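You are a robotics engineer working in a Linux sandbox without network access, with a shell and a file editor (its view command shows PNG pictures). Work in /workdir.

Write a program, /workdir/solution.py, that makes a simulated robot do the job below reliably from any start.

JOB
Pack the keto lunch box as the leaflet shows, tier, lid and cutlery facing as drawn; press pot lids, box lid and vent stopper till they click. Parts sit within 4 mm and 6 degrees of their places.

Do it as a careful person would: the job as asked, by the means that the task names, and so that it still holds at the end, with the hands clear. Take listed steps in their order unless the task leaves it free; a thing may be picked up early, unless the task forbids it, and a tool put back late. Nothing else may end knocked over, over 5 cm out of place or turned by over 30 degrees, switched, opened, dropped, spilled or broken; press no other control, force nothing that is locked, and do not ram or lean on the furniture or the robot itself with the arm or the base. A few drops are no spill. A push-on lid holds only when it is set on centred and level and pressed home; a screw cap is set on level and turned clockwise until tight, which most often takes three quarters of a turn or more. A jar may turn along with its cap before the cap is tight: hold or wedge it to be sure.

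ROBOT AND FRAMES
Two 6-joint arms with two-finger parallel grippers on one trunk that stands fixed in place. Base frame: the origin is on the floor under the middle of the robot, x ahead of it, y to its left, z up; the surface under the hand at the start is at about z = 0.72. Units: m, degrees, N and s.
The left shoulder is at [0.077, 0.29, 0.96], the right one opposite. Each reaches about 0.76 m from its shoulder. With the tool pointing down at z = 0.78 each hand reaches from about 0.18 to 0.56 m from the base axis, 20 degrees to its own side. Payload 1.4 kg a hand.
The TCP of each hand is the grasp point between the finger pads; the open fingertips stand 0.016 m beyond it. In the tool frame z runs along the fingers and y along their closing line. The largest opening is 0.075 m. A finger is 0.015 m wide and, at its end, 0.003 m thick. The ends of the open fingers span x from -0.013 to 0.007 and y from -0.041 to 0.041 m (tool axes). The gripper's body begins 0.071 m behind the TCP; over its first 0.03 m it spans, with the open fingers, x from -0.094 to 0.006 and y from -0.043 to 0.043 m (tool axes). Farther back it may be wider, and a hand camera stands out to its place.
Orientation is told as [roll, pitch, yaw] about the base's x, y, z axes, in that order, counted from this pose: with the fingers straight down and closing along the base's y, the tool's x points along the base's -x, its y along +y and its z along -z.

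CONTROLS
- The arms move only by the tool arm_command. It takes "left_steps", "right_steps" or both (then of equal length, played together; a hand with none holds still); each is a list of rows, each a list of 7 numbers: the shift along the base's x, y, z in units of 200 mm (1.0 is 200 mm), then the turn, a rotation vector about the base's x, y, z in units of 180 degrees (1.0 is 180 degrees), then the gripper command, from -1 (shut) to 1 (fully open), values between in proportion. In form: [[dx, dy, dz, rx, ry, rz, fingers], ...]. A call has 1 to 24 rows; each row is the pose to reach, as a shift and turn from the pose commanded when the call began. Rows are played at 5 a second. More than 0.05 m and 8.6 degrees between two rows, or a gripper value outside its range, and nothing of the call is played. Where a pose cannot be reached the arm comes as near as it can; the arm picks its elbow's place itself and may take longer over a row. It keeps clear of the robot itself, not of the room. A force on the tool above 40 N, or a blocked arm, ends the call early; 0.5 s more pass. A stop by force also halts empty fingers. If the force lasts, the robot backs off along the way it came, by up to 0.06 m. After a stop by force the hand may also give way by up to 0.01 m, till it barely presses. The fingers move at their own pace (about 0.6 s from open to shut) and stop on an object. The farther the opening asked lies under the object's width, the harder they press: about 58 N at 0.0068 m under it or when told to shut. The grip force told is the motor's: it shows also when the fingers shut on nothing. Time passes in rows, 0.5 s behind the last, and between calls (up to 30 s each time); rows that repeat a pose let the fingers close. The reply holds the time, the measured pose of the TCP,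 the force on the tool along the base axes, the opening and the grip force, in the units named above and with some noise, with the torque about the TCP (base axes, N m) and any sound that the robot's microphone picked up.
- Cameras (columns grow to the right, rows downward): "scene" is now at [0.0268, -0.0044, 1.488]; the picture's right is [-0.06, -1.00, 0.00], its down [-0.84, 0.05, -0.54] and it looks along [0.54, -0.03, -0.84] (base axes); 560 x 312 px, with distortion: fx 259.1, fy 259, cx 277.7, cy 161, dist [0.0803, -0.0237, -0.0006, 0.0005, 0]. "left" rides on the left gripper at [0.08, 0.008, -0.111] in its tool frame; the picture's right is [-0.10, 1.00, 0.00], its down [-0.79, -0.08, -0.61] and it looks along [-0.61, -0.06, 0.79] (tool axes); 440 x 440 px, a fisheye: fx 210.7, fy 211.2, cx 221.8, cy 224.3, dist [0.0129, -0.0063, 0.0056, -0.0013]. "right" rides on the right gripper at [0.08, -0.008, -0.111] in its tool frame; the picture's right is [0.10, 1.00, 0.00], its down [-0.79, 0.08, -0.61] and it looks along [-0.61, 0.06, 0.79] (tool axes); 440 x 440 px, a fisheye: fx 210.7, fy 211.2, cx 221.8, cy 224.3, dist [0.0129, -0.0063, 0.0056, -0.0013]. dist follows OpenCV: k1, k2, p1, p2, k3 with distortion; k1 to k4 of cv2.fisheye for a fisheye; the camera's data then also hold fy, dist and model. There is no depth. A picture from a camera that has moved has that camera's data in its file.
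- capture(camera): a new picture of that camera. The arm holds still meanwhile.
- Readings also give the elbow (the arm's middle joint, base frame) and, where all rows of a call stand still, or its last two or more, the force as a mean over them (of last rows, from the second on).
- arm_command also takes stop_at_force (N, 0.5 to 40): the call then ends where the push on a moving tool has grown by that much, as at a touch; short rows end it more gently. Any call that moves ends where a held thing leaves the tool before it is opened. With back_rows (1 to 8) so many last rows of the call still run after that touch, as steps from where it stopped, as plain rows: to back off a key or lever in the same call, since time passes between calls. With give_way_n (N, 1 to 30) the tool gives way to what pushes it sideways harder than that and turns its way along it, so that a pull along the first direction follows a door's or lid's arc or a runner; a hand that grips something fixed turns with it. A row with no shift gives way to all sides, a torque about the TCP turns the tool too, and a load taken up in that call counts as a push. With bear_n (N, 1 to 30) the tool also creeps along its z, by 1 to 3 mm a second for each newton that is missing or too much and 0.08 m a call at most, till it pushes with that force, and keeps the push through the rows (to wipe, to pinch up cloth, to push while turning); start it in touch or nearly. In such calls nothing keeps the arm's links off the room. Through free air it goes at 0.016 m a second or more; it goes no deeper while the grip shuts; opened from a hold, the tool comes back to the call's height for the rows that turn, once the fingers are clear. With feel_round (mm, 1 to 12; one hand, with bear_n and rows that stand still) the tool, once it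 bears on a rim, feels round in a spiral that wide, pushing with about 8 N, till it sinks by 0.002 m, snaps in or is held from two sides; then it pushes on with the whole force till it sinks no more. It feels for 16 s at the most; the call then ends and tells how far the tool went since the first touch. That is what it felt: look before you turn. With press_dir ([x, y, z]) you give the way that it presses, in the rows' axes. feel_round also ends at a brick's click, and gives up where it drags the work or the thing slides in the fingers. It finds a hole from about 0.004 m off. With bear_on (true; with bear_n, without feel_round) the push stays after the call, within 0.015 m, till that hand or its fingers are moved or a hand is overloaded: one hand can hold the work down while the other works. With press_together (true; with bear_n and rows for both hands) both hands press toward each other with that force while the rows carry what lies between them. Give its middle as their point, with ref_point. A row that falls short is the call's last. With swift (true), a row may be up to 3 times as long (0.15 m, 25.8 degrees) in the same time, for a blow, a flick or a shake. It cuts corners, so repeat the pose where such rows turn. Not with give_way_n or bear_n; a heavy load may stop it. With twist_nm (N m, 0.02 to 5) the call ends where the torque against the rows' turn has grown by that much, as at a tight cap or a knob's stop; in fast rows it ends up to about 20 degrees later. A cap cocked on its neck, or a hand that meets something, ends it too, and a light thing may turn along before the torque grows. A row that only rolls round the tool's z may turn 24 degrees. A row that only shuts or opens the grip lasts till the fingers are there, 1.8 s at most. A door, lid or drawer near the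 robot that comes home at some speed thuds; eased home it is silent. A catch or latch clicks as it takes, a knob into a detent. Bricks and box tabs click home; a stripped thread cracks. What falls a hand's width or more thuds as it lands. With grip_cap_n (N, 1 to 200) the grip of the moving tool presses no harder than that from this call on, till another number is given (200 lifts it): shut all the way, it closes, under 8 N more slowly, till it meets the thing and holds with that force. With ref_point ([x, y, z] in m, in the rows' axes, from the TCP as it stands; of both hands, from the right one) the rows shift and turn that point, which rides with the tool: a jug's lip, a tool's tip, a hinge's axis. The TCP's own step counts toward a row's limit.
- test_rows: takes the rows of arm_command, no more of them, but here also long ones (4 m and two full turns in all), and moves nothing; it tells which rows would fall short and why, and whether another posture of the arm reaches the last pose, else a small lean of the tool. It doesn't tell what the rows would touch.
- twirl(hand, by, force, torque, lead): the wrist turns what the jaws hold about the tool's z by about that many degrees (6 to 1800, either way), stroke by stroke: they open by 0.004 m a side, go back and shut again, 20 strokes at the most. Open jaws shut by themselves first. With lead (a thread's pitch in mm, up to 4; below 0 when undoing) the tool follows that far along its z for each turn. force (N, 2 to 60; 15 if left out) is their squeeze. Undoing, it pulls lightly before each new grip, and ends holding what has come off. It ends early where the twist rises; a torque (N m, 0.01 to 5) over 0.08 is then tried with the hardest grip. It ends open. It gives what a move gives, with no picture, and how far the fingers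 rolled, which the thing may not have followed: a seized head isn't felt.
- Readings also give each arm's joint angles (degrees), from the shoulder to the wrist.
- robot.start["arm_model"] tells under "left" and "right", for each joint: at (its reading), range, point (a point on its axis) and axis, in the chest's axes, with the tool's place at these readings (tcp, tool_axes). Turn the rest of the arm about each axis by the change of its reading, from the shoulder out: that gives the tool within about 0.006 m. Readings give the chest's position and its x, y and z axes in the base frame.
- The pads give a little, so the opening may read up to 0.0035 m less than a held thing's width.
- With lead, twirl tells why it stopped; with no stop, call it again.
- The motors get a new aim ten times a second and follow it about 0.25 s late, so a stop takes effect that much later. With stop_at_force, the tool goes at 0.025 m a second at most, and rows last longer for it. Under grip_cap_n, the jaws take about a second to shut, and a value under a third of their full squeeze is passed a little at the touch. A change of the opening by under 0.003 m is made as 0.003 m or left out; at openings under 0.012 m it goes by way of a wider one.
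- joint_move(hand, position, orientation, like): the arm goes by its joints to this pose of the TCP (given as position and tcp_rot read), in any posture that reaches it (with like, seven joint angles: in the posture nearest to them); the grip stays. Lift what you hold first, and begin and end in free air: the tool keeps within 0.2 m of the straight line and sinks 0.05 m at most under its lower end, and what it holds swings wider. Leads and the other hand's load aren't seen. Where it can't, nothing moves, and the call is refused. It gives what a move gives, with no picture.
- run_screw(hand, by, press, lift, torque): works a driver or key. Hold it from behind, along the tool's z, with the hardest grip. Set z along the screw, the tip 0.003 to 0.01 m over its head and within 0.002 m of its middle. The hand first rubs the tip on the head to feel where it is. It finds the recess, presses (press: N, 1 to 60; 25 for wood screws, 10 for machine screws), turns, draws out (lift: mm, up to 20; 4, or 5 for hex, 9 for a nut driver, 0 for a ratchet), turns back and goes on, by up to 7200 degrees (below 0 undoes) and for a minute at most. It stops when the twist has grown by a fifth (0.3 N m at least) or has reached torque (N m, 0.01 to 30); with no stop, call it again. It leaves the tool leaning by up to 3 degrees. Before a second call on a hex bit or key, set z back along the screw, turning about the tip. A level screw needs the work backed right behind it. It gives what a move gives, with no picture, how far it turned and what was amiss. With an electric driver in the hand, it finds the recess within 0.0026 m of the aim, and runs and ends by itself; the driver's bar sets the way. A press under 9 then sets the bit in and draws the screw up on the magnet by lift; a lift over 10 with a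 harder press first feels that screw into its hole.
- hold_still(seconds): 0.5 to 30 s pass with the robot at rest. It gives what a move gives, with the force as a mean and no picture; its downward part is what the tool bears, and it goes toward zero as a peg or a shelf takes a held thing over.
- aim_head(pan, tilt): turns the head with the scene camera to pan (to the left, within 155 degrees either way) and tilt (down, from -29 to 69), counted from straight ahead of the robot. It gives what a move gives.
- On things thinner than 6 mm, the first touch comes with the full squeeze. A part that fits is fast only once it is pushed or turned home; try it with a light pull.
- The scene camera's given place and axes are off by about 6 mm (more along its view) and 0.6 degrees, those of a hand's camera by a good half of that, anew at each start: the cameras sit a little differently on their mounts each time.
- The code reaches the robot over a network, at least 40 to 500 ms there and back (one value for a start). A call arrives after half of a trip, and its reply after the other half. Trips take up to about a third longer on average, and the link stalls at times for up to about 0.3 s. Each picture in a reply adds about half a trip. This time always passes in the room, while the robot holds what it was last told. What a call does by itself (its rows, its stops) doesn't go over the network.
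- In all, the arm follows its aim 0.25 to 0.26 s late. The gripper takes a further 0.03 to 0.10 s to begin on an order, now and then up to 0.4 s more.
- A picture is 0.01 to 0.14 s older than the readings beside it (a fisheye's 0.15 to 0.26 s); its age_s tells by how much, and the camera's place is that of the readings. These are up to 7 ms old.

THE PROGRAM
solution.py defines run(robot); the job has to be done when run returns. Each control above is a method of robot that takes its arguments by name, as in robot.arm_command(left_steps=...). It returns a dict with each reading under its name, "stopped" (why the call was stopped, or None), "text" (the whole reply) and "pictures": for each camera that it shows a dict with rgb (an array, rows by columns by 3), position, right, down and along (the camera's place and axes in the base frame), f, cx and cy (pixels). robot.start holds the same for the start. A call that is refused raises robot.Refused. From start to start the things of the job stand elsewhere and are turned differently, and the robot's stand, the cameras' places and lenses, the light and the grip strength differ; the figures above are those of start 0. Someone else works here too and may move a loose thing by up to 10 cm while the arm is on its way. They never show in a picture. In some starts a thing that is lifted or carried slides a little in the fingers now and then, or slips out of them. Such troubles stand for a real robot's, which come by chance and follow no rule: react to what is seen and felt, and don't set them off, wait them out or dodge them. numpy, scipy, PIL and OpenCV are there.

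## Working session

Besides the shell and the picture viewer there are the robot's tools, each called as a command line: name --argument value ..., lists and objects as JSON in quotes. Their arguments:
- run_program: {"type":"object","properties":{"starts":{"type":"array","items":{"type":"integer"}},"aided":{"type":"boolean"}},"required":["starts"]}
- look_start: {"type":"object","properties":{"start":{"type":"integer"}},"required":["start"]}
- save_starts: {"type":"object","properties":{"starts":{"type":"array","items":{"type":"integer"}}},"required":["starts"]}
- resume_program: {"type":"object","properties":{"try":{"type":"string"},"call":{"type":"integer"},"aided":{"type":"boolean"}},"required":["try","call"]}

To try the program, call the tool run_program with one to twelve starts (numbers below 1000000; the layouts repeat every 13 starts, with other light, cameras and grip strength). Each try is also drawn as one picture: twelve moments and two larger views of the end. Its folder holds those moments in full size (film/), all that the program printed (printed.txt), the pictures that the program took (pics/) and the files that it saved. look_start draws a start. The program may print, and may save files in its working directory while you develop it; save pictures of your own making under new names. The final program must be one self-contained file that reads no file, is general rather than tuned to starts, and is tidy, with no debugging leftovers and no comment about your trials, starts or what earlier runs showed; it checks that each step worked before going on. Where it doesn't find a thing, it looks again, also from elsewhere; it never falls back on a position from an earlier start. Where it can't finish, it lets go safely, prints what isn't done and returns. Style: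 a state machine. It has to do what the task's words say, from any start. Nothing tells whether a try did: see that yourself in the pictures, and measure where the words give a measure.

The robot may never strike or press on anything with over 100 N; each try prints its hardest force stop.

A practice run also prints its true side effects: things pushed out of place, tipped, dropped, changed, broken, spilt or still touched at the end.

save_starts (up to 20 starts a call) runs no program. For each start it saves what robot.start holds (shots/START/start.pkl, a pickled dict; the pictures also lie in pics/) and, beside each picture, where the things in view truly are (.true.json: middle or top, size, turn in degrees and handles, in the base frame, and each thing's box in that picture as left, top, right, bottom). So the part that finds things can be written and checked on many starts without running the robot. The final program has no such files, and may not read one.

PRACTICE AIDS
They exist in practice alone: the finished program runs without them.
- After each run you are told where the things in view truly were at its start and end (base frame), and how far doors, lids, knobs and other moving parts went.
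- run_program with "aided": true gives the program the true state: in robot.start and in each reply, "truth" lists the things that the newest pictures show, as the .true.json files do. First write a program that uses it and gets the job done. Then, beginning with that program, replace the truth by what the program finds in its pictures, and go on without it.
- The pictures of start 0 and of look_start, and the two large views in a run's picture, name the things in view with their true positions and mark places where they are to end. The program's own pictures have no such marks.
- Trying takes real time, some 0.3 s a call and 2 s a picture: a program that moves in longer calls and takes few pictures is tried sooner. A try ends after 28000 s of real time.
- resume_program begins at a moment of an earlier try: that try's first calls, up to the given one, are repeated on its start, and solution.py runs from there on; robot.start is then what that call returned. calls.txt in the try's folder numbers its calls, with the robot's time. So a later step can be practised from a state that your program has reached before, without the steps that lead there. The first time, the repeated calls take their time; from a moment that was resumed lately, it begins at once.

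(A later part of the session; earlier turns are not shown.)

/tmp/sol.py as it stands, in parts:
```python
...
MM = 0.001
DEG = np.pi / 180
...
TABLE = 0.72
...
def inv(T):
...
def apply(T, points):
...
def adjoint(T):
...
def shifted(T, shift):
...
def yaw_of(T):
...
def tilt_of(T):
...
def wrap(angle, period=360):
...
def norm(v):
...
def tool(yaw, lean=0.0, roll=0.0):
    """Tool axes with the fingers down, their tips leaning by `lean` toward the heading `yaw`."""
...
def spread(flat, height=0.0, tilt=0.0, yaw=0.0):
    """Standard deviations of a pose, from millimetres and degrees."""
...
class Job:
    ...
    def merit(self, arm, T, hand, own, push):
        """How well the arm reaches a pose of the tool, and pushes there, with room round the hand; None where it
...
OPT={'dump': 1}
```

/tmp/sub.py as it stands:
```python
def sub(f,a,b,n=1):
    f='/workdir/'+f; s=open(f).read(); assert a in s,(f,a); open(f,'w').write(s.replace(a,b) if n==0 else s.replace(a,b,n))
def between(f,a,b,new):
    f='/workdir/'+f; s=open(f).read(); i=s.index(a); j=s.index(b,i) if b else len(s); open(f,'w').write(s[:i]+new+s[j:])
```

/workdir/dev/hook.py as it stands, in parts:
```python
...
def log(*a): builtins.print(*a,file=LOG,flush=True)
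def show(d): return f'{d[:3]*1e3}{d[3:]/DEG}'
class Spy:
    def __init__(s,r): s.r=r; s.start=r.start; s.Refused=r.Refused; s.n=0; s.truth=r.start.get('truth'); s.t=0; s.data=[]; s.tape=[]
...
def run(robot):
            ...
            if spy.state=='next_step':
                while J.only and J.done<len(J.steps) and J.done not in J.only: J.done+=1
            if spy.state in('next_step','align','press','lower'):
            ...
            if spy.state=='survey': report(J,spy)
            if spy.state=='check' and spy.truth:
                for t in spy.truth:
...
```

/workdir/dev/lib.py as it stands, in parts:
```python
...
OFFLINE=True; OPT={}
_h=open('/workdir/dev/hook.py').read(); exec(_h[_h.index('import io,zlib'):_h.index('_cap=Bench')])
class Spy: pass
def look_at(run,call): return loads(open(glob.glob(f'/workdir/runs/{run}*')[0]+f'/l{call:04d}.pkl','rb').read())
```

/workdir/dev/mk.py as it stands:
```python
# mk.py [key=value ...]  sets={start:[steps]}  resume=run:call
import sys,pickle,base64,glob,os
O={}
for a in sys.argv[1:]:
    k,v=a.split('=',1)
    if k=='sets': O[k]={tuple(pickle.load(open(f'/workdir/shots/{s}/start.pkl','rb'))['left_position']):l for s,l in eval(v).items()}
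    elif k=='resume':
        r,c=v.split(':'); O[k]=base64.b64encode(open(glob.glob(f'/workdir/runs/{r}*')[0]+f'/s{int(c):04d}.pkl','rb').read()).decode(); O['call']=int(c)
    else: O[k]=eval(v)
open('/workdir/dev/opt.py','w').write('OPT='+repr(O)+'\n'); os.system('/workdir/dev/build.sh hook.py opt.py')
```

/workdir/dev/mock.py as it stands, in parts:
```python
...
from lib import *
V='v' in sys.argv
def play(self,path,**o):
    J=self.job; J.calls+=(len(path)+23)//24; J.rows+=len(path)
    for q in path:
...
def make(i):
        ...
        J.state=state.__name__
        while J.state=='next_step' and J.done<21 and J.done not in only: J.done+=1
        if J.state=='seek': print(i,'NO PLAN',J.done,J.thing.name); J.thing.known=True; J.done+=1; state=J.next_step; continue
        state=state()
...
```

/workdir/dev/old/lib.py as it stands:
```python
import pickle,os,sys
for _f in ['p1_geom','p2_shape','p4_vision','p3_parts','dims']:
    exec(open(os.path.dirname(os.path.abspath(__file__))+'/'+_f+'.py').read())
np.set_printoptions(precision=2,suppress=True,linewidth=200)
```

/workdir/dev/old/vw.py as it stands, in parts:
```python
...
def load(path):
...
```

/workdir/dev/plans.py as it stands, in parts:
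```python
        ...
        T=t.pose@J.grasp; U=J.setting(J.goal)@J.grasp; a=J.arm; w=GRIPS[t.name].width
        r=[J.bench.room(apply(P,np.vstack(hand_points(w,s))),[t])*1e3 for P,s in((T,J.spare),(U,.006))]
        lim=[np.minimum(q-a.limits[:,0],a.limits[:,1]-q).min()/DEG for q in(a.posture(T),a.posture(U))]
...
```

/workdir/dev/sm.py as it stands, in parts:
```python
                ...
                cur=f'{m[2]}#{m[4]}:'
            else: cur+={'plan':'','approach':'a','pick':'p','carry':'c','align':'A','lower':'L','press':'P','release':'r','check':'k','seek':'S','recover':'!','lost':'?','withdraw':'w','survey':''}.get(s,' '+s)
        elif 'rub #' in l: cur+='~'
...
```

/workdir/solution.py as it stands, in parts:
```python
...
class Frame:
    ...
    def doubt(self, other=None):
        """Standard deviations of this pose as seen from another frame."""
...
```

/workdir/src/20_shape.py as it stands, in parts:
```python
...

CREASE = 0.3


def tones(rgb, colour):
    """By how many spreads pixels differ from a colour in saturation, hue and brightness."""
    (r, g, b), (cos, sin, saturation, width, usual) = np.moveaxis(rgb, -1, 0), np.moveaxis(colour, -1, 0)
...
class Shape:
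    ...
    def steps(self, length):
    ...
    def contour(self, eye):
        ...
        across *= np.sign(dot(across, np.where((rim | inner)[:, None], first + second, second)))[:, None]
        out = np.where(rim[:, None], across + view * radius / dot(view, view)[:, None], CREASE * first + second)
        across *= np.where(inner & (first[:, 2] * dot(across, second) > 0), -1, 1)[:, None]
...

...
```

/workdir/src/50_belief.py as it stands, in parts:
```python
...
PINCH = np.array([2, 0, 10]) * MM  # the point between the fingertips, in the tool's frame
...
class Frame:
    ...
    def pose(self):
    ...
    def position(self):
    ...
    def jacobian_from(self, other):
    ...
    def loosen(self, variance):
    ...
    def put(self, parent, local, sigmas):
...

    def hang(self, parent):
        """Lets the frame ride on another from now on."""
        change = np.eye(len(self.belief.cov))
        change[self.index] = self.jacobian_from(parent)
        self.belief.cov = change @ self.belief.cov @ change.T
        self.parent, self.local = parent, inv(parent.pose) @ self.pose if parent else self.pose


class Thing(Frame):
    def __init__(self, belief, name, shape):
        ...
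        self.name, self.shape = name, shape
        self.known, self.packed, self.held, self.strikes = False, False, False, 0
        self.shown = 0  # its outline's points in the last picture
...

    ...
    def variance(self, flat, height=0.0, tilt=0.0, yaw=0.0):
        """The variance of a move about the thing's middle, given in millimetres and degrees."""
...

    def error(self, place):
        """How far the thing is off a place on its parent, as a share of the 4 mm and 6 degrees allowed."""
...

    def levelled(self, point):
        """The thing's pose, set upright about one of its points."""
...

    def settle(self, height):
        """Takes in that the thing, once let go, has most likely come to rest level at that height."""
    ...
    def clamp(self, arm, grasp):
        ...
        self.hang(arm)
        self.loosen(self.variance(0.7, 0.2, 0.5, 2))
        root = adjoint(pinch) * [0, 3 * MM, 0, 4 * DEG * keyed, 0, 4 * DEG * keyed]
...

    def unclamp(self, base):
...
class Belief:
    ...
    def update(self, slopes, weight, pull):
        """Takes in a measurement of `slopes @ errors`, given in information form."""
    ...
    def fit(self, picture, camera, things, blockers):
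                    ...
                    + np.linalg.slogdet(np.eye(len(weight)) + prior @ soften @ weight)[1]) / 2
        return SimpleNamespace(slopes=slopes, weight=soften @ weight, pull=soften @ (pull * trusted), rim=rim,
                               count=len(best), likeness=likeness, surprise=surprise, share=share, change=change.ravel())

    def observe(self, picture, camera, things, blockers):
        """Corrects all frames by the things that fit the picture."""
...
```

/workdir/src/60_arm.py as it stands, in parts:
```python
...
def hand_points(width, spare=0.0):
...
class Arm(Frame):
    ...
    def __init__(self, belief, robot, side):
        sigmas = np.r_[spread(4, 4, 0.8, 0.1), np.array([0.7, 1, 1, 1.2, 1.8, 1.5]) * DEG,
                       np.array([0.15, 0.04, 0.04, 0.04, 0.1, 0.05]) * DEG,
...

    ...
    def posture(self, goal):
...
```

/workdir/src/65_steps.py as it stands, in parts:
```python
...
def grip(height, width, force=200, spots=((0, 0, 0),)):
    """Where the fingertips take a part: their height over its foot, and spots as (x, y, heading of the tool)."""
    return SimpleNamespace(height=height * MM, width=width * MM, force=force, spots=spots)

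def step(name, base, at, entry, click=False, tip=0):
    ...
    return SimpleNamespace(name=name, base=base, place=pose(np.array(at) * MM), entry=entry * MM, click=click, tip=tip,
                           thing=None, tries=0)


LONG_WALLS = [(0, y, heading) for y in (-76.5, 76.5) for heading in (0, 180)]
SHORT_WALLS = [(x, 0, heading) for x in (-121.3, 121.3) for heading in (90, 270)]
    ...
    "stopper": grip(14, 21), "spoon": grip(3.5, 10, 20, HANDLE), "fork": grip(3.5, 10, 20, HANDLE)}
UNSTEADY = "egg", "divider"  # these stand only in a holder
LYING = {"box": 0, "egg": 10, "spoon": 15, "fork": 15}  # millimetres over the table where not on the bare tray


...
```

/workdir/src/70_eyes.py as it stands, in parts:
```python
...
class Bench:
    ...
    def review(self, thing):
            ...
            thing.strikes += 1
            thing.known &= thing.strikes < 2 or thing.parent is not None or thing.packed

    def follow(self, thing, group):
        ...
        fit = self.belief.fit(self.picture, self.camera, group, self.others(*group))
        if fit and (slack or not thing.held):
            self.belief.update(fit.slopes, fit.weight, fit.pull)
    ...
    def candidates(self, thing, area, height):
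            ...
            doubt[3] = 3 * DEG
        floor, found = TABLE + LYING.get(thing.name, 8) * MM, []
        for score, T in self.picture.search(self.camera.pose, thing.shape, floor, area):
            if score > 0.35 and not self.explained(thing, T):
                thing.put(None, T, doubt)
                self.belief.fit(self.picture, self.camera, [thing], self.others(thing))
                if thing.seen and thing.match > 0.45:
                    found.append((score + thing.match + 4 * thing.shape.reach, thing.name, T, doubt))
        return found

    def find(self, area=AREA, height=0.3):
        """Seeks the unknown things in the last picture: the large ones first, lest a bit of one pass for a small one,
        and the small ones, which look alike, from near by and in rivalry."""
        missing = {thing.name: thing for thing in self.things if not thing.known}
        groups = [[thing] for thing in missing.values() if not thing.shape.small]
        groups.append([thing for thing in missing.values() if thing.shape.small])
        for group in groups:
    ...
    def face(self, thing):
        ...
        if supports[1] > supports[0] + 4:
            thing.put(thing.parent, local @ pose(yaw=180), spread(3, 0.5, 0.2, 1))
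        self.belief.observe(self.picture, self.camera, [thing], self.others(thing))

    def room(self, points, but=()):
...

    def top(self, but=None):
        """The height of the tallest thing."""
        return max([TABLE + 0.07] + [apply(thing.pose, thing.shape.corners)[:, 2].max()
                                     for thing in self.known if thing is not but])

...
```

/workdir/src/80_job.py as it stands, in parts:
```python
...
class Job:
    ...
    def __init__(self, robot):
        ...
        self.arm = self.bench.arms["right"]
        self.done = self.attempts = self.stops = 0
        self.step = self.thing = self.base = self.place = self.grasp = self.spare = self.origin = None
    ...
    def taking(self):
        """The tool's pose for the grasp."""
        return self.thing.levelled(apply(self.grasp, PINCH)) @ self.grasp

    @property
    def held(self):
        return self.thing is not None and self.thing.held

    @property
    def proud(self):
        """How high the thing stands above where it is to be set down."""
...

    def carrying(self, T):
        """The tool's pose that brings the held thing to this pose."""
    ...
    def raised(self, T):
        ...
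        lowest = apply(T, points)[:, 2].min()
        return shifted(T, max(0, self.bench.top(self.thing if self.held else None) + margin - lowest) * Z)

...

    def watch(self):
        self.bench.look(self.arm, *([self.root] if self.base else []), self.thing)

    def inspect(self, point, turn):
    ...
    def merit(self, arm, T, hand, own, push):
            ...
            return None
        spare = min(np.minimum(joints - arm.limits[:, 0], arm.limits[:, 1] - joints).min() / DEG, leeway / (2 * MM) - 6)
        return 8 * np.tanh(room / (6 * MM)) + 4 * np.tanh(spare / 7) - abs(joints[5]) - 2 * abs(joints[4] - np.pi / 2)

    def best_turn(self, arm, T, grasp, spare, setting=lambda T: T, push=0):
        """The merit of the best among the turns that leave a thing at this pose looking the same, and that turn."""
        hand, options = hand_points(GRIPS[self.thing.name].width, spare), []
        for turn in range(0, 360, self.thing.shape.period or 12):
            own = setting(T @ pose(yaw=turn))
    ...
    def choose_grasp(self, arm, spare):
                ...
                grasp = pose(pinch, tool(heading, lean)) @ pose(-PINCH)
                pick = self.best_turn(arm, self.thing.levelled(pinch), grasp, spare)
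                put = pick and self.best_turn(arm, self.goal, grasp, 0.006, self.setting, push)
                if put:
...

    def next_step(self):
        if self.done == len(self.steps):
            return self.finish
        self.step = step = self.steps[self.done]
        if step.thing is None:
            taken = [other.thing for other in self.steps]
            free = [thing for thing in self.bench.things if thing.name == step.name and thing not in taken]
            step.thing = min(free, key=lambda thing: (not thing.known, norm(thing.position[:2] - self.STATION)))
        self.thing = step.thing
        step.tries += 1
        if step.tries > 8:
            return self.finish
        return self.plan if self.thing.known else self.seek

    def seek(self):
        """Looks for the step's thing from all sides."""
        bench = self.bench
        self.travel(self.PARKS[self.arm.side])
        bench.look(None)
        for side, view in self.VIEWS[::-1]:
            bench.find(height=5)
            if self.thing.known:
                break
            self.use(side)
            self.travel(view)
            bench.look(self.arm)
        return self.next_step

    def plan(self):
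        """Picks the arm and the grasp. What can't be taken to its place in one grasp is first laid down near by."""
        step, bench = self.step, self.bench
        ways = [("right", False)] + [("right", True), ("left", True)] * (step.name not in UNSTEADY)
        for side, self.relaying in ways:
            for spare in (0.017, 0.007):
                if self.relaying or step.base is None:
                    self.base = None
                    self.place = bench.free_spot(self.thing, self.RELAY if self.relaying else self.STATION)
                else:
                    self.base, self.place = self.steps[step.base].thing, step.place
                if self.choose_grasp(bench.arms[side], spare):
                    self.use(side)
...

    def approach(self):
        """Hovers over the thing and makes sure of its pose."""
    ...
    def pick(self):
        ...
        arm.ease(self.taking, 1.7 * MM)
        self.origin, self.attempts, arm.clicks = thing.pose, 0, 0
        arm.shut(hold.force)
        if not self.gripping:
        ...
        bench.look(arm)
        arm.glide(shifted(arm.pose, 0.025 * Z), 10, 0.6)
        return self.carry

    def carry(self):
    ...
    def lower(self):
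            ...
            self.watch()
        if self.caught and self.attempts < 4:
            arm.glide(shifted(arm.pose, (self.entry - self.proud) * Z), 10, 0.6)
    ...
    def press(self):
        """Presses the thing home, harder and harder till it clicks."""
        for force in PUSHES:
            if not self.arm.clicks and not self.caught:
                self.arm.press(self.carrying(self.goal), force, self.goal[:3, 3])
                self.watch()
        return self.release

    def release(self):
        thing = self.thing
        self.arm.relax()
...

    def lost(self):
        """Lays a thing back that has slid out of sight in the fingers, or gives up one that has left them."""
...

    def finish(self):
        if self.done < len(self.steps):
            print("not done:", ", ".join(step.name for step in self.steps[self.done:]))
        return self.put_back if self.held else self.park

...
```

View /workdir/start0/pics/000_scene.png

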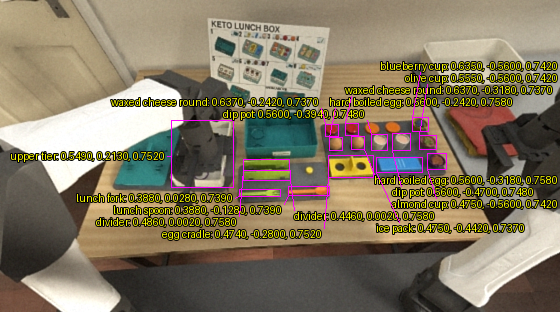

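```bash
cd /workdir; cp -r src /tmp/src_bak5; cat > /tmp/e1.py <<'EOF'
exec(open('/tmp/sub.py').read())
# shape
sub('src/20_shape.py','''

CREASE = 0.3

''','''
''')
sub('src/20_shape.py','CREASE * first + second)','0.3 * first + second)')
# belief
sub('src/50_belief.py','''    def hang(self, parent):
        """Lets the frame ride on another from now on."""
        change = np.eye(len(self.belief.cov))
        change[self.index] = self.jacobian_from(parent)
        self.belief.cov = change @ self.belief.cov @ change.T
        self.parent, self.local = parent, inv(parent.pose) @ self.pose if parent else self.pose
''','''    def hang(self, parent, turn=np.eye(4)):
        """Lets the frame ride on another from now on, with its own axes turned so."""
        change = np.eye(len(self.belief.cov))
        change[self.index] = adjoint(inv(turn)) @ self.jacobian_from(parent)
        self.belief.cov = change @ self.belief.cov @ change.T
        self.parent, self.local = parent, (inv(parent.pose) @ self.pose if parent else self.pose) @ turn
''')
sub('src/50_belief.py','self.known, self.packed, self.held, self.strikes = False, False, False, 0','self.known, self.held, self.strikes = False, False, 0')
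sub('src/50_belief.py','self.loosen(self.variance(0.7, 0.2, 0.5, 2))','self.loosen(self.variance(2 if keyed else 0.7, 0.2, 0.5, 2))')
sub('src/50_belief.py','''        return SimpleNamespace(slopes=slopes, weight=soften @ weight, pull=soften @ (pull * trusted), rim=rim,
                               count=len(best), likeness=likeness, surprise=surprise, share=share, change=change.ravel())''',
'''        return SimpleNamespace(slopes=slopes, weight=soften @ weight, pull=soften @ (pull * trusted), count=len(best),
                               likeness=likeness, surprise=surprise, rim=rim, share=share, change=change.ravel())''')
sub('src/60_arm.py','sigmas = np.r_[spread(4, 4, 0.8, 0.1),','sigmas = np.r_[spread(8, 6, 0.8, 0.1),')
# eyes
sub('src/70_eyes.py','''thing.known &= thing.strikes < 2 or thing.parent is not None or thing.packed''','''thing.known &= thing.strikes < 2 or thing.parent is not None or thing.name == "box"''')
sub('src/70_eyes.py','if fit and (slack or not thing.held):','if fit and (slack or thing.shape.period or not thing.held):')
sub('src/70_eyes.py','''        floor, found = TABLE + LYING.get(thing.name, 8) * MM, []''','''        floor, last, found = TABLE + LYING.get(thing.name, 8) * MM, thing.pose, []''')
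sub('src/70_eyes.py','''thing.name, T, doubt))
        return found''','''thing.name, T, doubt))
        thing.put(None, last, doubt)
        return found''')
sub('src/70_eyes.py','''                    thing.put(None, T, doubt)
                    self.belief.observe(self.picture, self.camera, [thing], self.others(thing))
                    thing.known, thing.strikes = True, 1
                    self.face(thing)
''','''                    thing.put(None, T, doubt)
                    self.adopt(thing)
                    thing.known, thing.strikes, thing.freedom = True, 1, thing.loose()
                    self.face(thing)

    def adopt(self, thing):
        """Takes a thing's place from the last picture alone."""
        fit = self.belief.fit(self.picture, self.camera, [thing], self.others(thing))
        if thing.seen:
            thing.loosen(thing.variance(50, 0, 0, 30))
            self.belief.update(fit.slopes, fit.weight, fit.pull)
''')
sub('src/70_eyes.py','''            thing.put(thing.parent, local @ pose(yaw=180), spread(3, 0.5, 0.2, 1))
        self.belief.observe(self.picture, self.camera, [thing], self.others(thing))
''','''            thing.hang(thing.parent, pose(yaw=180))
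            thing.loosen(thing.variance(3, 0, 0, 1))
        self.belief.observe(self.picture, self.camera, [thing], self.others(thing))
''')
sub('src/70_eyes.py','''        """The height of the tallest thing."""
        return max([TABLE + 0.07] + [apply(thing.pose, thing.shape.corners)[:, 2].max()
                                     for thing in self.known if thing is not but])''','''        """The height of the tallest thing that stands on the table."""
        return max([TABLE + 0.07] + [apply(thing.pose, thing.shape.corners)[:, 2].max()
                                     for thing in self.known if not any(map(thing.rides, self.arms.values()))])''')
sub('src/70_eyes.py','def top(self, but=None):','def top(self):')
sub('src/80_job.py','self.bench.top(self.thing if self.held else None)','self.bench.top()')
# steps
sub('src/65_steps.py','thing=None, tries=0)','thing=None, done=False, tries=0, placings=0)')
sub('src/65_steps.py','''UNSTEADY = "egg", "divider"  # these stand only in a holder
''','''UNSTEADY = "egg", "divider"  # these stand only in a holder
SLIDING = "cradle", "ice pack", "cheese"  # nothing holds these in their places
''')
# job
J='src/80_job.py'
sub(J,'self.done = self.attempts = self.stops = 0','self.attempts = self.stops = 0')
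sub(J,'''        """The tool's pose for the grasp."""
        return self.thing.levelled(apply(self.grasp, PINCH)) @ self.grasp
''','''        """The tool's pose for the grasp."""
        return self.fetching(self.thing.levelled(apply(self.grasp, PINCH))) @ self.grasp

    @property
    def near(self):
        """Whether the thing is about in its place already."""
        step = self.step
        return step.base is not None and self.thing.parent is self.steps[step.base].thing and self.error(step) < 3
''')
sub(J,'''    def carrying(self, T):''','''    def fetching(self, T):
        """The pose for which the hand is set to take a thing that lies in this one."""
        return self.setting(T, 0, 0) if self.near else T

    def carrying(self, T):''')
sub(J,'''    def watch(self):
        self.bench.look(self.arm, *([self.root] if self.base else []), self.thing)
''','''    def watch(self, *suspects):
        self.bench.look(self.arm, *([self.root] if self.base else []), *suspects, self.thing)
''')
sub(J,'self.thing.parent is self.steps[step.base].thing and self.error(step) < 3','self.thing.parent is self.steps[step.base].thing and error(step) < 3')
sub('src/65_steps.py','''LONG_WALLS =''','''def error(step):
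    """How far a step's part is off its place, as a share of the 4 mm and 6 degrees allowed."""
    shape, off = step.thing.shape, inv(step.place) @ step.thing.local
    turn = wrap(yaw_of(off), shape.period) if shape.period else 0
    return max(norm(apply(off, shape.middle) - shape.middle) / (4 * MM), np.hypot(tilt_of(off), turn) / 6)


LONG_WALLS =''')
between('src/50_belief.py','    def error(self, place):','    def levelled','')
sub(J,'''        return 8 * np.tanh(room / (6 * MM)) + 4 * np.tanh(spare / 7) - abs(joints[5]) - 2 * abs(joints[4] - np.pi / 2)''',
'''        return (6 * np.tanh(room / (1.5 * MM)) + 8 * np.tanh(room / (6 * MM)) + 4 * np.tanh(spare / 7)
                - abs(joints[5]) - 2 * abs(joints[4] - np.pi / 2))''')
sub(J,'def best_turn(self, arm, T, grasp, spare, setting=lambda T: T, push=0):','def best_turn(self, arm, T, grasp, spare, setting, push=0):')
sub(J,'pick = self.best_turn(arm, self.thing.levelled(pinch), grasp, spare)','pick = self.best_turn(arm, self.thing.levelled(pinch), grasp, spare, self.fetching)')
sub(J,'put = pick and self.best_turn(arm, self.goal, grasp, 0.006, self.setting, push)','put = pick and self.best_turn(arm, self.goal, grasp, hold.release - hold.width, self.setting, push)')
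sub('src/65_steps.py','''    return SimpleNamespace(height=height * MM, width=width * MM, force=force, spots=spots)''','''    return SimpleNamespace(height=height * MM, width=width * MM, release=max(width + 6, 15) * MM, force=force,
                           spots=spots)''')
between(J,'    def next_step(self):','    def approach(self):','''    def next_step(self):
        self.step = step = next((step for step in self.steps if not step.done), None)
        if step is None:
            return self.finish
        if step.thing is None:
            taken = [other.thing for other in self.steps]
            free = [thing for thing in self.bench.things if thing.name == step.name and thing not in taken]
            step.thing = min(free, key=lambda thing: (not thing.known, norm(thing.position[:2] - self.STATION)))
        self.thing = step.thing
        step.tries += 1
        if step.tries > 9 or (step.placings >= 3 and self.near):
            return self.give_up
        return self.plan if self.thing.known else self.seek

    def seek(self):
        """Looks for the step's thing round the place where it last was, and then all over the table."""
        bench, last = self.bench, self.thing.position
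        for turn in (0, -50, 50) if last.any() else ():
            self.use("left" if last[1] > 0.1 else "right")
            self.inspect(last, turn)
            bench.look(self.arm)
            bench.find(height=5)
            if self.thing.known:
                return self.next_step
        self.travel(self.PARKS[self.arm.side])
        bench.look(None)
        bench.find(height=5)
        for side, view in self.VIEWS[::-1]:
            if not self.thing.known:
                self.use(side)
                self.travel(view)
                bench.look(self.arm)
                bench.find(height=5)
        self.step.tries += 2 * (not self.thing.known)
        return self.next_step

    def plan(self):
        """Picks the arm and the grasp. What can't be taken to its place in one grasp is first laid down near by."""
        step, bench = self.step, self.bench
        ways = [("right", False)]
        if step.name not in UNSTEADY and not self.near:
            ways += [("right", True), ("left", True)]
        for side, self.relaying in ways:
            for spare in (0.017, 0.007):
                if self.relaying or step.base is None:
                    self.base = None
                    self.place = bench.free_spot(self.thing, self.RELAY if self.relaying else self.STATION)
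                else:
                    self.base, self.place = self.steps[step.base].thing, step.place
                if self.choose_grasp(bench.arms[side], spare):
                    self.use(side)
                    return self.approach
        if self.near:
            return self.give_up
        self.thing.known = False
        return self.next_step

''')
sub(J,'''        self.origin, self.attempts, arm.clicks = thing.pose, 0, 0
''','''        self.origin, self.attempts, arm.clicks, near = thing.pose, 0, 0, self.near
''')
sub(J,'''        arm.glide(shifted(arm.pose, 0.025 * Z), 10, 0.6)
        return self.carry
''','''        arm.glide(shifted(arm.pose, 0.025 * Z), 10, 0.6)
        return self.retry if near else self.carry
''')
between(J,'''        if self.caught and self.attempts < 4:''','    def lost(self):','''        if self.caught and self.attempts < (2 if self.clicks else 4):
            return self.retry
        return self.press if self.clicks else self.release

    def retry(self):
        """Lifts the thing clear of its seat."""
        self.arm.glide(shifted(self.arm.pose, (self.entry - self.proud) * Z), 10, 0.6)
        return self.align

    def press(self):
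        """Presses the thing home, harder and harder till it clicks."""
        arm = self.arm
        for force in PUSHES:
            arm.press(self.carrying(self.goal), force, self.goal[:3, 3]) if not arm.clicks else None
            if arm.clicks:
                return self.release
            self.watch()
        if self.attempts >= 4:
            return self.release
        arm.relax()
        return self.retry

    def release(self):
        self.arm.relax()
        self.thing.unclamp(self.base)
        if self.base:
            self.root.loosen(self.root.variance(0.5, 0, 0, 0.3))
        self.withdraw()
        return self.check

    def withdraw(self):
        arm = self.arm
        arm.open(max(arm.width + 0.005, GRIPS[self.thing.name].release))
        arm.glide(shifted(arm.pose, 0.03 * Z), 12, 0.6)
        arm.move(self.raised(arm.pose))
        return self.next_step

    def check(self):
        """Looks from several sides whether the thing sits in its place, and the loose parts still in theirs."""
        thing, step, clicked = self.thing, self.step, self.clicks and self.arm.clicks > 0
        if clicked:
            thing.put(self.base, self.place, spread(0.7, 0.7, 0.5, 0.5))
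        else:
            thing.settle(self.place[2, 3])
        loose = [other for other in self.steps if other.done and other.name in SLIDING and other.placings < 3]
        self.watch()
        seen = thing.seen
        for turn in (-50, 50) if self.base else ():
            self.inspect(thing.position, turn)
            self.watch(*[other.thing for other in loose])
            seen |= thing.seen
            if thing.seen and max(map(error, [step] + loose)) < 0.5:
                break
        thing.freedom = thing.loose()
        for other in loose:
            other.done = error(other) < 1
        if not self.relaying:
            step.placings += 1
            fits = step.base is None or error(step) < min(1, 0.65 + 0.15 * step.placings)
            step.done = clicked if step.click else seen and fits
        return self.next_step

''')
sub(J,'''        for force in PUSHES:
            arm.press(self.carrying(self.goal), force, self.goal[:3, 3]) if not arm.clicks else None
            if arm.clicks:
                return self.release
            self.watch()
        if self.attempts >= 4:
            return self.release
''','''        for force in PUSHES:
            if not arm.clicks:
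                arm.press(self.carrying(self.goal), force, self.goal[:3, 3])
                self.watch()
        if arm.clicks or self.attempts >= 4:
            return self.release
''')
sub(J,'''    def finish(self):
        if self.done < len(self.steps):
            print("not done:", ", ".join(step.name for step in self.steps[self.done:]))
''','''    def give_up(self):
        """Goes on if the thing is at least about in its place, and ends the job if it isn't."""
        if not (self.thing.known and self.near):
            return self.finish
        print("may not be home:", self.step.name)
        self.step.done, self.step.placings = True, 3
        return self.next_step

    def finish(self):
        left = [step.name for step in self.steps if not step.done]
        if left:
            print("not done:", ", ".join(left))
''')
# dev
H='dev/hook.py'
sub(H,'''                while J.only and J.done<len(J.steps) and J.done not in J.only: J.done+=1''','''                for i,s_ in enumerate(J.steps):
                    if J.only and i not in J.only: s_.done=True; s_.placings=3
            if spy.state=='finish' and OPT.get('skip') and J.done<21 and J.done and not J.held and J.stops<=12:
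                k=J.done; log('SKIPPED',k); builtins.print('SKIPPED',k)
                for i,s_ in enumerate(J.steps):
                    if i==k or (s_.base is not None and (s_.base==k or J.steps[s_.base].base==k)): s_.done=True; s_.placings=3
                state=J.next_step; continue''')
sub(H,'''class Spy:''','''Job.done=property(lambda J:next((i for i,s in enumerate(J.steps) if not s.done),21))
class Spy:''')
sub(H,'''            if spy.state=='check' and spy.truth:''','''            if spy.state=='check': log('  errors',' '.join(f'{i}:{error(s_):.2f}' for i,s_ in enumerate(J.steps) if s_.thing and s_.base is not None and s_.thing.parent and (s_ is J.step or s_.name in SLIDING)))
            if spy.state=='check' and spy.truth:''')
sub('dev/mock.py','''V='v' in sys.argv''','''V='v' in sys.argv
Job.done=property(lambda J:next((i for i,s in enumerate(J.steps) if not s.done),21))
def skip(J): s=J.steps[J.done]; s.done=True; s.placings=3''')
sub('dev/mock.py','J.done not in only: J.done+=1','J.done not in only: skip(J)')
sub('dev/mock.py','J.thing.known=True; J.done+=1;','J.thing.known=True; skip(J);')
sub('dev/plans.py','J.done+=1','skip(J)',0)
sub('dev/plans.py','((T,J.spare),(U,.006))','((T,J.spare),(U,GRIPS[t.name].release-w))')
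sub('dev/sm.py',"'survey':''","'survey':'','retry':'^'")
EOF
python3 /tmp/e1.py && cd dev && (timeout 500 python3 plans.py 0.335 -0.38 8 > /tmp/p1.txt & timeout 500 python3 mock.py 3 > /tmp/p2.txt; wait; cat /tmp/p1.txt /tmp/p2.txt)
```

```text
8 [ 299. -400.] 0box l24 h0 r50/50 j13/36 b79 | 1cra l4 h-90 r32/24 j44/34 b101 | 2ice l8 h2 r12/5 j44/36 b17 | 3pot l-4 h-114 r15/3 j15/13 b166 | 4pot l-4 h-54 r15/5 j16/28 b26 | 5egg l20 h-6 r19/5 j49/28 b29 | 6egg l4 h-90 r41/0 j20/26 b65 | 7che l36 h-54 r17/4 j47/22 b59 | 8che l24 h-102 r50/3 j26/27 b91 | 9pot> l20 h54 r13/27 j9/63 b59 | 9pot l-4 h-102 r13/3 j23/25 b151 | 10pot> l28 h54 r14/30 j17/52 b52 | 10pot l-4 h-78 r13/3 j23/24 b51 | 11div l8 h0 r17/7 j14/31 b14 | 12div l24 h0 r50/9 j12/28 b13 | 13tie>L l8 h-90 r20/19 j18/49 b168 | 13tie l4 h90 r17/10 j30/9 b194 | 14alm l4 h-54 r15/13 j13/35 b63 | 15oli l20 h-18 r16/12 j14/25 b35 | 16blu l36 h-78 r50/12 j14/25 b73 | 17lid>L l8 h-90 r50/50 j13/53 b92 | 17lid l-4 h90 r50/16 j31/11 b117 | 18sto l0 h-42 r50/1 j25/29 b105 | 19spo l0 h90 r43/4 j44/13 b163 | 20for l0 h90 r50/4 j10/9 b101
3 calls 666 pics 243 rows 6750 cpu 90
```

```bash
cd /workdir/dev; cat > t30.py <<'EOF'
from mock import *
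J=make(int(sys.argv[1])); J.state=''; J.use=lambda s:setattr(J,'arm',J.bench.arms[s])
while J.done<6:
    J.next_step(); J.plan(); J.thing.put(J.base,J.place,np.zeros(6)); skip(J)
J.next_step(); J.plan(); t=J.thing; a=J.arm; h=GRIPS['egg']
print(J.goal[:3,3],t.position)
for lean in range(-8,30,4):
    pinch=np.array([0,0,h.height]); g=pose(pinch,tool(0,lean))@pose(-PINCH)
    s='%3d pick %s: '%(lean,J.best_turn(a,t.levelled(pinch),g,.017,J.fetching) is not None)
    for yaw in range(-120,121,15):
        own=pose(J.goal[:3,3],yaw=yaw); T=own@g; q=a.posture(T); hand=hand_points(h.width,.006)
        r=J.bench.room(apply(T,np.vstack(hand)),[t])
        s+=' %4d:'%yaw+('    --   ' if q is None else 'r%2.0f b%3.0f%s'%(r*1e3,a.leeway(q)*1e3,'*' if J.merit(a,T,hand,own,0) is not None else ' '))
    print(s)
print(a.limits/DEG)
EOF
timeout 300 python3 t30.py 8; for i in 0 1 2 3 4 5 6 7 8 9 10 11 12; do python3 - <<EOF
import json,glob
for f in sorted(glob.glob('/workdir/shots/$i/pics/*scene*.true.json')):
    t=[t for t in json.load(open(f))['things'] if t['name']=='egg cradle'][0]; print($i,t['centre'],t['yaw'])
EOF
done
```

```text
[ 0.26 -0.4   0.73] [ 0.52 -0.25  0.73]
 -8 pick True:  -120:r-1 b 96  -105:r-1 b 81   -90:r-1 b 65   -75:r-2 b 49   -60:r-2 b 35   -45:r-2 b 24   -30:r-2 b 16   -15:r-2 b 15     0:r 2 b 15*   15:r-2 b 16    30:r-2 b 24    45:r-2 b 36    60:r-2 b 50    75:r-2 b 65    90:r-1 b 81   105:    --     120:    --   
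 -4 pick True:  -120:r-1 b101  -105:r-1 b 83   -90:r-1 b 65   -75:r-2 b 47   -60:r-2 b 31   -45:r-2 b 18   -30:r-2 b 10   -15:r-2 b 10     0:r 2 b 10    15:r-2 b 10    30:r-2 b 16    45:r-2 b 29    60:r-2 b 45    75:r-2 b 63    90:r-1 b 81   105:    --     120:    --   
  0 pick True:  -120:r-1 b105  -105:r-1 b 86   -90:r 1 b 65*  -75:r-2 b 45   -60:r-2 b 27   -45:r-2 b 12   -30:r-2 b  5   -15:r-2 b  5     0:r 2 b  5    15:r-2 b  5    30:r-2 b  9    45:r-2 b 23    60:r-2 b 41    75:r-2 b 60    90:r 1 b 81*  105:    --     120:    --   
  4 pick True:  -120:r-1 b109  -105:r-1 b 88   -90:r 0 b 65*  -75:r-2 b 43   -60:r-2 b 23   -45:r-2 b  6   -30:r-2 b -1   -15:r-1 b -1     0:r 2 b -1    15:r-1 b -1    30:r-2 b  2    45:r-2 b 17    60:r-2 b 37    75:r-2 b 58    90:r 0 b 81*  105:    --     120:    --   
  8 pick True:  -120:r-1 b113  -105:r-1 b 90   -90:r-0 b 65*  -75:r-2 b 41   -60:r-2 b 19   -45:r-2 b  0   -30:r-1 b -7   -15:r 1 b -7     0:r 4 b -7    15:r 1 b -7    30:r-1 b  4    45:r-2 b 23    60:r-2 b 36    75:r-2 b 56    90:    --     105:    --     120:    --   
 12 pick True:  -120:r-1 b117  -105:r-1 b 92   -90:r-1 b 65   -75:r-1 b 39   -60:r-2 b 15   -45:r-2 b -5   -30:r-1 b-14   -15:r 3 b-14     0:r 6 b-14    15:r 3 b-14    30:r-1 b  8    45:r-2 b 28    60:r-2 b 43    75:r-1 b 54    90:    --     105:    --     120:    --   
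 16 pick True:  -120:r-1 b121  -105:r-1 b 93   -90:r-1 b 65   -75:r-1 b 37   -60:r-2 b 11   -45:r-2 b-10   -30:r 1 b-22   -15:r 4 b-22     0:r 7 b-22    15:r 4 b-14    30:r 1 b 12    45:r-2 b 33    60:r-2 b 49    75:r-1 b 57    90:    --     105:    --     120:    --   
 20 pick True:  -120:r-1 b124  -105:r-1 b 95   -90:r-1 b 65   -75:r-1 b 35   -60:r-2 b  8   -45:r-1 b-14   -30:r 1 b-29   -15:r 5 b-29     0:r 7 b-29    15:r 5 b-12    30:r 1 b 15*   45:r-1 b 37    60:r-2 b 54    75:r-1 b 64    90:    --     105:    --     120:    --   
 24 pick True:  -120:r-1 b127  -105:r-1 b 97   -90:r-1 b 65   -75:r-1 b 34   -60:r-1 b  5   -45:r-1 b-18   -30:r-1 b-36   -15:r 3 b-38     0:r 7 b-38    15:r 3 b-11    30:r-1 b 18    45:r-1 b 41    60:r-1 b 59    75:r-1 b 69    90:    --     105:    --     120:    --   
 28 pick True:  -120:r-2 b129  -105:r-1 b 98   -90:r-1 b 65   -75:r-1 b 32   -60:r-1 b  3   -45:r-1 b-22   -30:r-1 b-41   -15:r 2 b-46     0:r 7 b-42    15:r 2 b -9    30:r-1 b 20    45:r-1 b 45    60:r-1 b 64    75:    --      90:    --     105:    --     120:    --   
[[-141.  166.]
 [ -81.  111.]
 [  42.  168.]
 [ -81.   81.]
 [   9.  171.]
 [-111.  111.]]
0 [0.474, -0.28, 0.752] 0.0
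1 [0.474, -0.28, 0.752] 0.0
2 [0.474, -0.28, 0.752] 0.0
3 [0.474, -0.28, 0.752] 0.0
4 [0.465, -0.283, 0.752] 0.0
5 [0.474, -0.28, 0.752] 0.0
6 [0.469, -0.283, 0.752] -1.0
7 [0.474, -0.28, 0.752] 0.0
8 [0.434, -0.293, 0.752] 3.0
9 [0.457, -0.288, 0.752] 0.0
10 [0.474, -0.28, 0.752] 0.0
11 [0.474, -0.28, 0.752] 0.0
12 [0.482, -0.285, 0.752] -1.0
```

```bash
cd /workdir; python3 - <<'EOF'
exec(open('/tmp/sub.py').read())
sub('src/80_job.py','''                put = pick and self.best_turn(arm, self.goal, grasp, hold.release - hold.width, self.setting, push)''','''                put = pick and self.best_turn(arm, self.goal, grasp, hold.release - hold.width + 0.003, self.setting, push)''')
EOF
cd dev; (ONLY='range(1,11)' timeout 550 python3 plans.py 0.335 -0.38 8 9 4 6 > /tmp/p1.txt & ONLY='range(1,21)' timeout 550 python3 plans.py 0.335 -0.38 0 12  > /tmp/p2.txt; wait; cat /tmp/p1.txt /tmp/p2.txt)
```

```text
8 [ 299. -400.] 0box l24 h0 r50/50 j13/36 b79 | 1cra l4 h-90 r32/24 j44/34 b101 | 2ice l8 h2 r12/5 j44/36 b17 | 3pot l-8 h-126 r14/6 j11/3 b174 | 4pot l-4 h-54 r15/5 j16/28 b26 | 5egg l20 h-6 r19/5 j49/28 b29 | 6egg l20 h30 r25/1 j50/17 b15 | 7che l36 h-54 r17/4 j47/22 b59 | 8che l-8 h30 r50/5 j1/42 b68 | 9pot> l20 h54 r13/27 j9/63 b59 | 9pot l-4 h-114 r13/3 j23/13 b166 | 10pot> l28 h54 r14/30 j17/52 b52 | 10pot l-4 h-66 r13/3 j23/27 b37
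9 [ 323. -380.] 0box l24 h0 r50/50 j13/37 b59 | 1cra l4 h-90 r32/24 j40/37 b125 | 2ice l8 h2 r4/5 j41/39 b39 | 3pot l-8 h-114 r18/3 j17/10 b186 | 4pot l0 h-42 r18/6 j10/31 b34 | 5egg l24 h-6 r16/7 j48/28 b48 | 6 NO PLAN | 7che l36 h-54 r15/4 j39/25 b83 | 8che l40 h-114 r48/4 j44/14 b146 | 9pot> l24 h54 r13/29 j9/57 b55 | 9pot l-4 h-114 r13/3 j23/8 b190 | 10pot> l32 h54 r18/32 j18/48 b50 | 10pot l-4 h-54 r13/3 j23/33 b50
4 [ 331. -380.] 0box l24 h0 r43/50 j13/38 b59 | 1cra l4 h-90 r32/24 j39/39 b133 | 2ice l8 h2 r4/5 j40/41 b46 | 3pot l-8 h-114 r18/3 j18/10 b194 | 4pot l0 h-42 r18/6 j6/33 b41 | 5egg l24 h-6 r16/7 j45/30 b56 | 6egg l4 h6 r21/2 j11/34 b20 | 7che l36 h-54 r16/4 j35/27 b91 | 8che l40 h-114 r47/4 j41/14 b154 | 9pot> l28 h54 r13/30 j15/52 b52 | 9pot l-4 h-114 r13/3 j23/8 b198 | 10pot> l32 h54 r17/32 j15/48 b50 | 10pot l-4 h-30 r13/3 j23/39 b41
6 [ 335. -380.] 0box l24 h0 r42/50 j13/39 b59 | 1cra l4 h-90 r32/24 j38/40 b137 | 2ice l8 h2 r1/5 j40/42 b51 | 3pot l-8 h-114 r17/3 j18/10 b199 | 4pot l0 h-42 r18/6 j7/34 b46 | 5egg l24 h-6 r16/7 j44/31 b60 | 6egg l8 h6 r38/3 j8/31 b16 | 7che l36 h-54 r15/4 j34/28 b95 | 8che l40 h-114 r48/4 j39/13 b159 | 9pot> l28 h54 r13/30 j14/52 b52 | 9pot l-4 h-114 r13/3 j23/7 b202 | 10pot> l32 h54 r18/32 j14/48 b49 | 10pot l-4 h-30 r13/3 j23/40 b45
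0 [ 335. -380.] 0box l24 h0 r37/50 j12/39 b59 | 1cra l4 h-90 r32/24 j37/40 b137 | 2ice l8 h2 r8/5 j39/42 b50 | 3pot l-8 h-114 r18/3 j14/10 b198 | 4pot l-8 h-30 r18/4 j9/43 b52 | 5egg l24 h-6 r16/7 j42/31 b59 | 6egg l8 h6 r21/3 j9/31 b15 | 7che l36 h-54 r16/4 j31/28 b95 | 8che l40 h-114 r50/4 j37/13 b159 | 9pot> l28 h54 r13/30 j10/52 b52 | 9pot l-4 h-114 r13/3 j23/7 b202 | 10pot> l32 h54 r18/32 j10/48 b49 | 10pot l-4 h-18 r13/3 j23/41 b40 | 11div l8 h0 r17/7 j14/39 b50 | 12div l20 h0 r50/7 j14/32 b29 | 13tie>L l8 h-90 r20/19 j9/49 b169 | 13tie l4 h90 r17/10 j30/13 b229 | 14alm l8 h-54 r17/12 j14/41 b83 | 15oli l24 h-30 r10/12 j14/28 b36 | 16blu l40 h-42 r50/9 j11/18 b37 | 17lid>L l12 h-90 r50/50 j8/49 b92 | 17lid l-4 h90 r50/16 j31/16 b153 | 18sto l0 h-30 r50/1 j25/27 b105 | 19spo l4 h90 r33/4 j47/15 b199 | 20for l4 h90 r50/4 j18/12 b107
12 [ 335. -380.] 0box l24 h0 r41/50 j13/39 b59 | 1cra l4 h-90 r32/24 j36/40 b137 | 2ice l8 h2 r11/5 j37/42 b51 | 3pot l-8 h-114 r17/3 j9/10 b198 | 4pot l24 h102 r17/1 j28/1 b142 | 5egg l24 h-6 r19/7 j39/31 b60 | 6egg l12 h18 r42/2 j11/27 b15 | 7che l36 h-54 r15/4 j28/28 b95 | 8che l40 h-114 r50/4 j34/13 b158 | 9pot> l32 h54 r13/32 j16/48 b50 | 9pot l-4 h-114 r13/3 j23/7 b202 | 10pot> l36 h54 r17/34 j16/43 b47 | 10pot l-4 h-18 r13/3 j23/41 b41 | 11div l8 h0 r17/7 j14/39 b51 | 12div l20 h0 r50/7 j14/32 b30 | 13tie>L l8 h-90 r20/19 j12/49 b169 | 13tie l4 h90 r17/10 j30/13 b229 | 14alm l8 h-54 r20/12 j11/41 b83 | 15oli l24 h-30 r10/12 j11/28 b37 | 16blu l40 h-42 r50/9 j7/18 b37 | 17lid>L l12 h-90 r50/50 j17/49 b92 | 17lid l-4 h90 r50/16 j31/16 b153 | 18sto l0 h-30 r50/1 j25/27 b104 | 19spo l4 h90 r33/4 j47/15 b199 | 20for l4 h90 r50/4 j18/12 b107
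```

```bash
cd /workdir; python3 - <<'EOF'
exec(open('/tmp/sub.py').read())
sub('src/80_job.py','hold.release - hold.width + 0.003,','hold.release - hold.width,')
sub('src/80_job.py','self.thing.shape.period or 12)','self.thing.shape.period or 10)')
sub('src/80_job.py','''        spare = min(np.minimum(joints - arm.limits[:, 0], arm.limits[:, 1] - joints).min() / DEG, leeway / (2 * MM) - 6)
''','''        spare = min(np.minimum(joints - arm.limits[:, 0], arm.limits[:, 1] - joints).min() / DEG, leeway / 0.002 - 2)
''')
EOF
cd dev; (ONLY='range(3,11)' timeout 550 python3 plans.py 0.335 -0.38 8 9 4 > /tmp/p1.txt & ONLY='range(3,11)' timeout 550 python3 plans.py 0.335 -0.38 0 12 6 > /tmp/p2.txt; wait; cat /tmp/p1.txt /tmp/p2.txt)
```

```text
8 [ 299. -400.] 0box l24 h0 r50/50 j13/36 b79 | 3pot l-8 h-120 r14/5 j11/9 b168 | 4pot l-4 h-50 r17/6 j13/29 b22 | 5egg l20 h0 r18/7 j49/29 b30 | 6egg l-8 h0 r20/2 j15/40 b15 | 7che l24 h-10 r17/3 j25/34 b24 | 8che l-8 h30 r50/5 j5/42 b68 | 9pot> l20 h50 r13/27 j9/63 b52 | 9pot l4 h0 r16/3 j39/42 b58 | 10pot> l28 h50 r15/31 j17/52 b45 | 10pot l-4 h-70 r13/3 j23/26 b42
9 [ 323. -380.] 0box l24 h0 r50/50 j13/37 b59 | 3pot l24 h10 r15/2 j44/25 b51 | 4pot l0 h-40 r17/5 j8/31 b32 | 5egg l20 h0 r20/7 j41/33 b54 | 6egg l0 h0 r21/2 j13/37 b19 | 7che l24 h-10 r15/3 j14/36 b48 | 8che l24 h-100 r50/2 j12/30 b111 | 9pot> l24 h50 r13/29 j9/57 b48 | 9pot l4 h0 r16/3 j39/49 b82 | 10pot> l28 h50 r17/31 j8/52 b45 | 10pot l-4 h-10 r13/3 j23/38 b27
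4 [ 331. -380.] 0box l24 h0 r43/50 j13/38 b59 | 3pot l24 h10 r15/2 j42/27 b59 | 4pot l0 h-40 r18/5 j6/34 b40 | 5egg l20 h0 r20/7 j38/35 b62 | 6egg l0 h0 r21/2 j14/39 b27 | 7che l24 h-10 r16/3 j9/38 b56 | 8che l28 h-100 r50/2 j18/30 b119 | 9pot> l28 h50 r13/31 j15/52 b45 | 9pot l4 h0 r16/3 j39/51 b90 | 10pot> l32 h50 r16/32 j15/48 b42 | 10pot l-4 h-20 r13/3 j23/40 b37
0 [ 335. -380.] 0box l24 h0 r37/50 j12/39 b59 | 3pot l24 h10 r15/2 j38/28 b63 | 4pot l-4 h-50 r16/6 j6/36 b58 | 5egg l20 h0 r20/7 j35/36 b65 | 6egg l8 h0 r23/4 j8/31 b14 | 7che l32 h-20 r16/3 j24/29 b55 | 8che l28 h-100 r50/2 j13/31 b124 | 9pot> l28 h50 r13/31 j10/52 b45 | 9pot l4 h0 r16/3 j39/51 b94 | 10pot> l32 h50 r16/32 j10/48 b42 | 10pot l-4 h-20 r13/3 j23/41 b40
12 [ 335. -380.] 0box l24 h0 r41/50 j13/39 b59 | 3pot l28 h10 r14/3 j43/24 b58 | 4pot l-8 h-30 r14/4 j6/43 b53 | 5egg l20 h0 r20/7 j32/36 b66 | 6egg l0 h0 r23/2 j12/40 b31 | 7che l32 h-20 r14/3 j20/29 b55 | 8che l36 h-110 r50/4 j27/21 b148 | 9pot> l32 h50 r13/32 j16/48 b42 | 9pot l4 h0 r16/3 j39/51 b94 | 10pot> l36 h50 r17/34 j16/43 b40 | 10pot l-4 h-10 r13/3 j23/42 b39
6 [ 335. -380.] 0box l24 h0 r42/50 j13/39 b59 | 3pot l24 h10 r15/2 j41/28 b63 | 4pot l0 h-40 r18/5 j7/35 b44 | 5egg l20 h0 r20/7 j37/36 b66 | 6egg l8 h0 r36/4 j8/31 b15 | 7che l32 h-20 r14/3 j27/29 b55 | 8che l28 h-100 r50/2 j16/31 b124 | 9pot> l28 h50 r13/31 j14/52 b45 | 9pot l4 h0 r16/3 j39/51 b94 | 10pot> l32 h50 r18/32 j14/48 b42 | 10pot l-4 h-20 r13/3 j23/41 b41
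```

```bash
cd /workdir/dev; df -h /workdir | tail -1; du -sh ../runs/021* | head -3; cat > t31.py <<'EOF'
from lib import *
import re
d=glob.glob('/workdir/runs/021*')[0]; run=os.path.basename(d)
calls=sorted(int(f[-8:-4]) for f in glob.glob(d+'/l[0-9]*.pkl'))[:6]
J=None
for c in calls:
    K,state,truth=look_at(run,c)
    b=K.bench
    t0=time.time()
    if c!=calls[0]: b.capture=lambda arm=None:None; b.look(K.arm)
    b.find()
    print(c,state,'%.1f s'%(time.time()-t0),[(t.name,(t.doubt()[:3]*1e3).round().tolist()) for t in b.known][:4],len(b.known))
EOF
timeout 300 python3 t31.py & timeout 400 python3 mock.py 9; wait; cd ..; python3 dev/mk.py dump=1 skip=1; python3 -c "import ast;ast.parse(open('solution.py').read())"; awk 'length>120{print FILENAME": "FNR}' src/*.py
```

```text
/dev/vda        252G  4.3G   77G   6% /
172M	../runs/021_start13
44M	../runs/021_start14
48M	../runs/021_start17
3 survey 17.4 s [('box', [8.0, 8.0, 0.0]), ('tier', [8.0, 8.0, 0.0]), ('lid', [9.0, 8.0, 0.0]), ('divider', [8.0, 8.0, 0.0])] 7
6 survey 0.8 s [('box', [2.0, 2.0, 0.0]), ('tier', [2.0, 2.0, 0.0]), ('lid', [2.0, 2.0, 0.0]), ('divider', [2.0, 2.0, 0.0])] 7
8 survey 1.4 s [('box', [2.0, 2.0, 0.0]), ('tier', [2.0, 2.0, 0.0]), ('lid', [2.0, 2.0, 0.0]), ('divider', [2.0, 2.0, 0.0])] 8
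11 survey 1.7 s [('box', [2.0, 2.0, 0.0]), ('tier', [2.0, 2.0, 0.0]), ('lid', [2.0, 2.0, 0.0]), ('divider', [2.0, 2.0, 0.0])] 19
13 survey 2.5 s [('box', [1.0, 1.0, 0.0]), ('tier', [2.0, 1.0, 0.0]), ('lid', [2.0, 1.0, 0.0]), ('divider', [1.0, 1.0, 0.0])] 21
15 survey 1.0 s [('box', [1.0, 1.0, 0.0]), ('tier', [1.0, 1.0, 0.0]), ('lid', [2.0, 1.0, 0.0]), ('divider', [1.0, 1.0, 0.0])] 21
9 calls 665 pics 243 rows 6729 cpu 90
```

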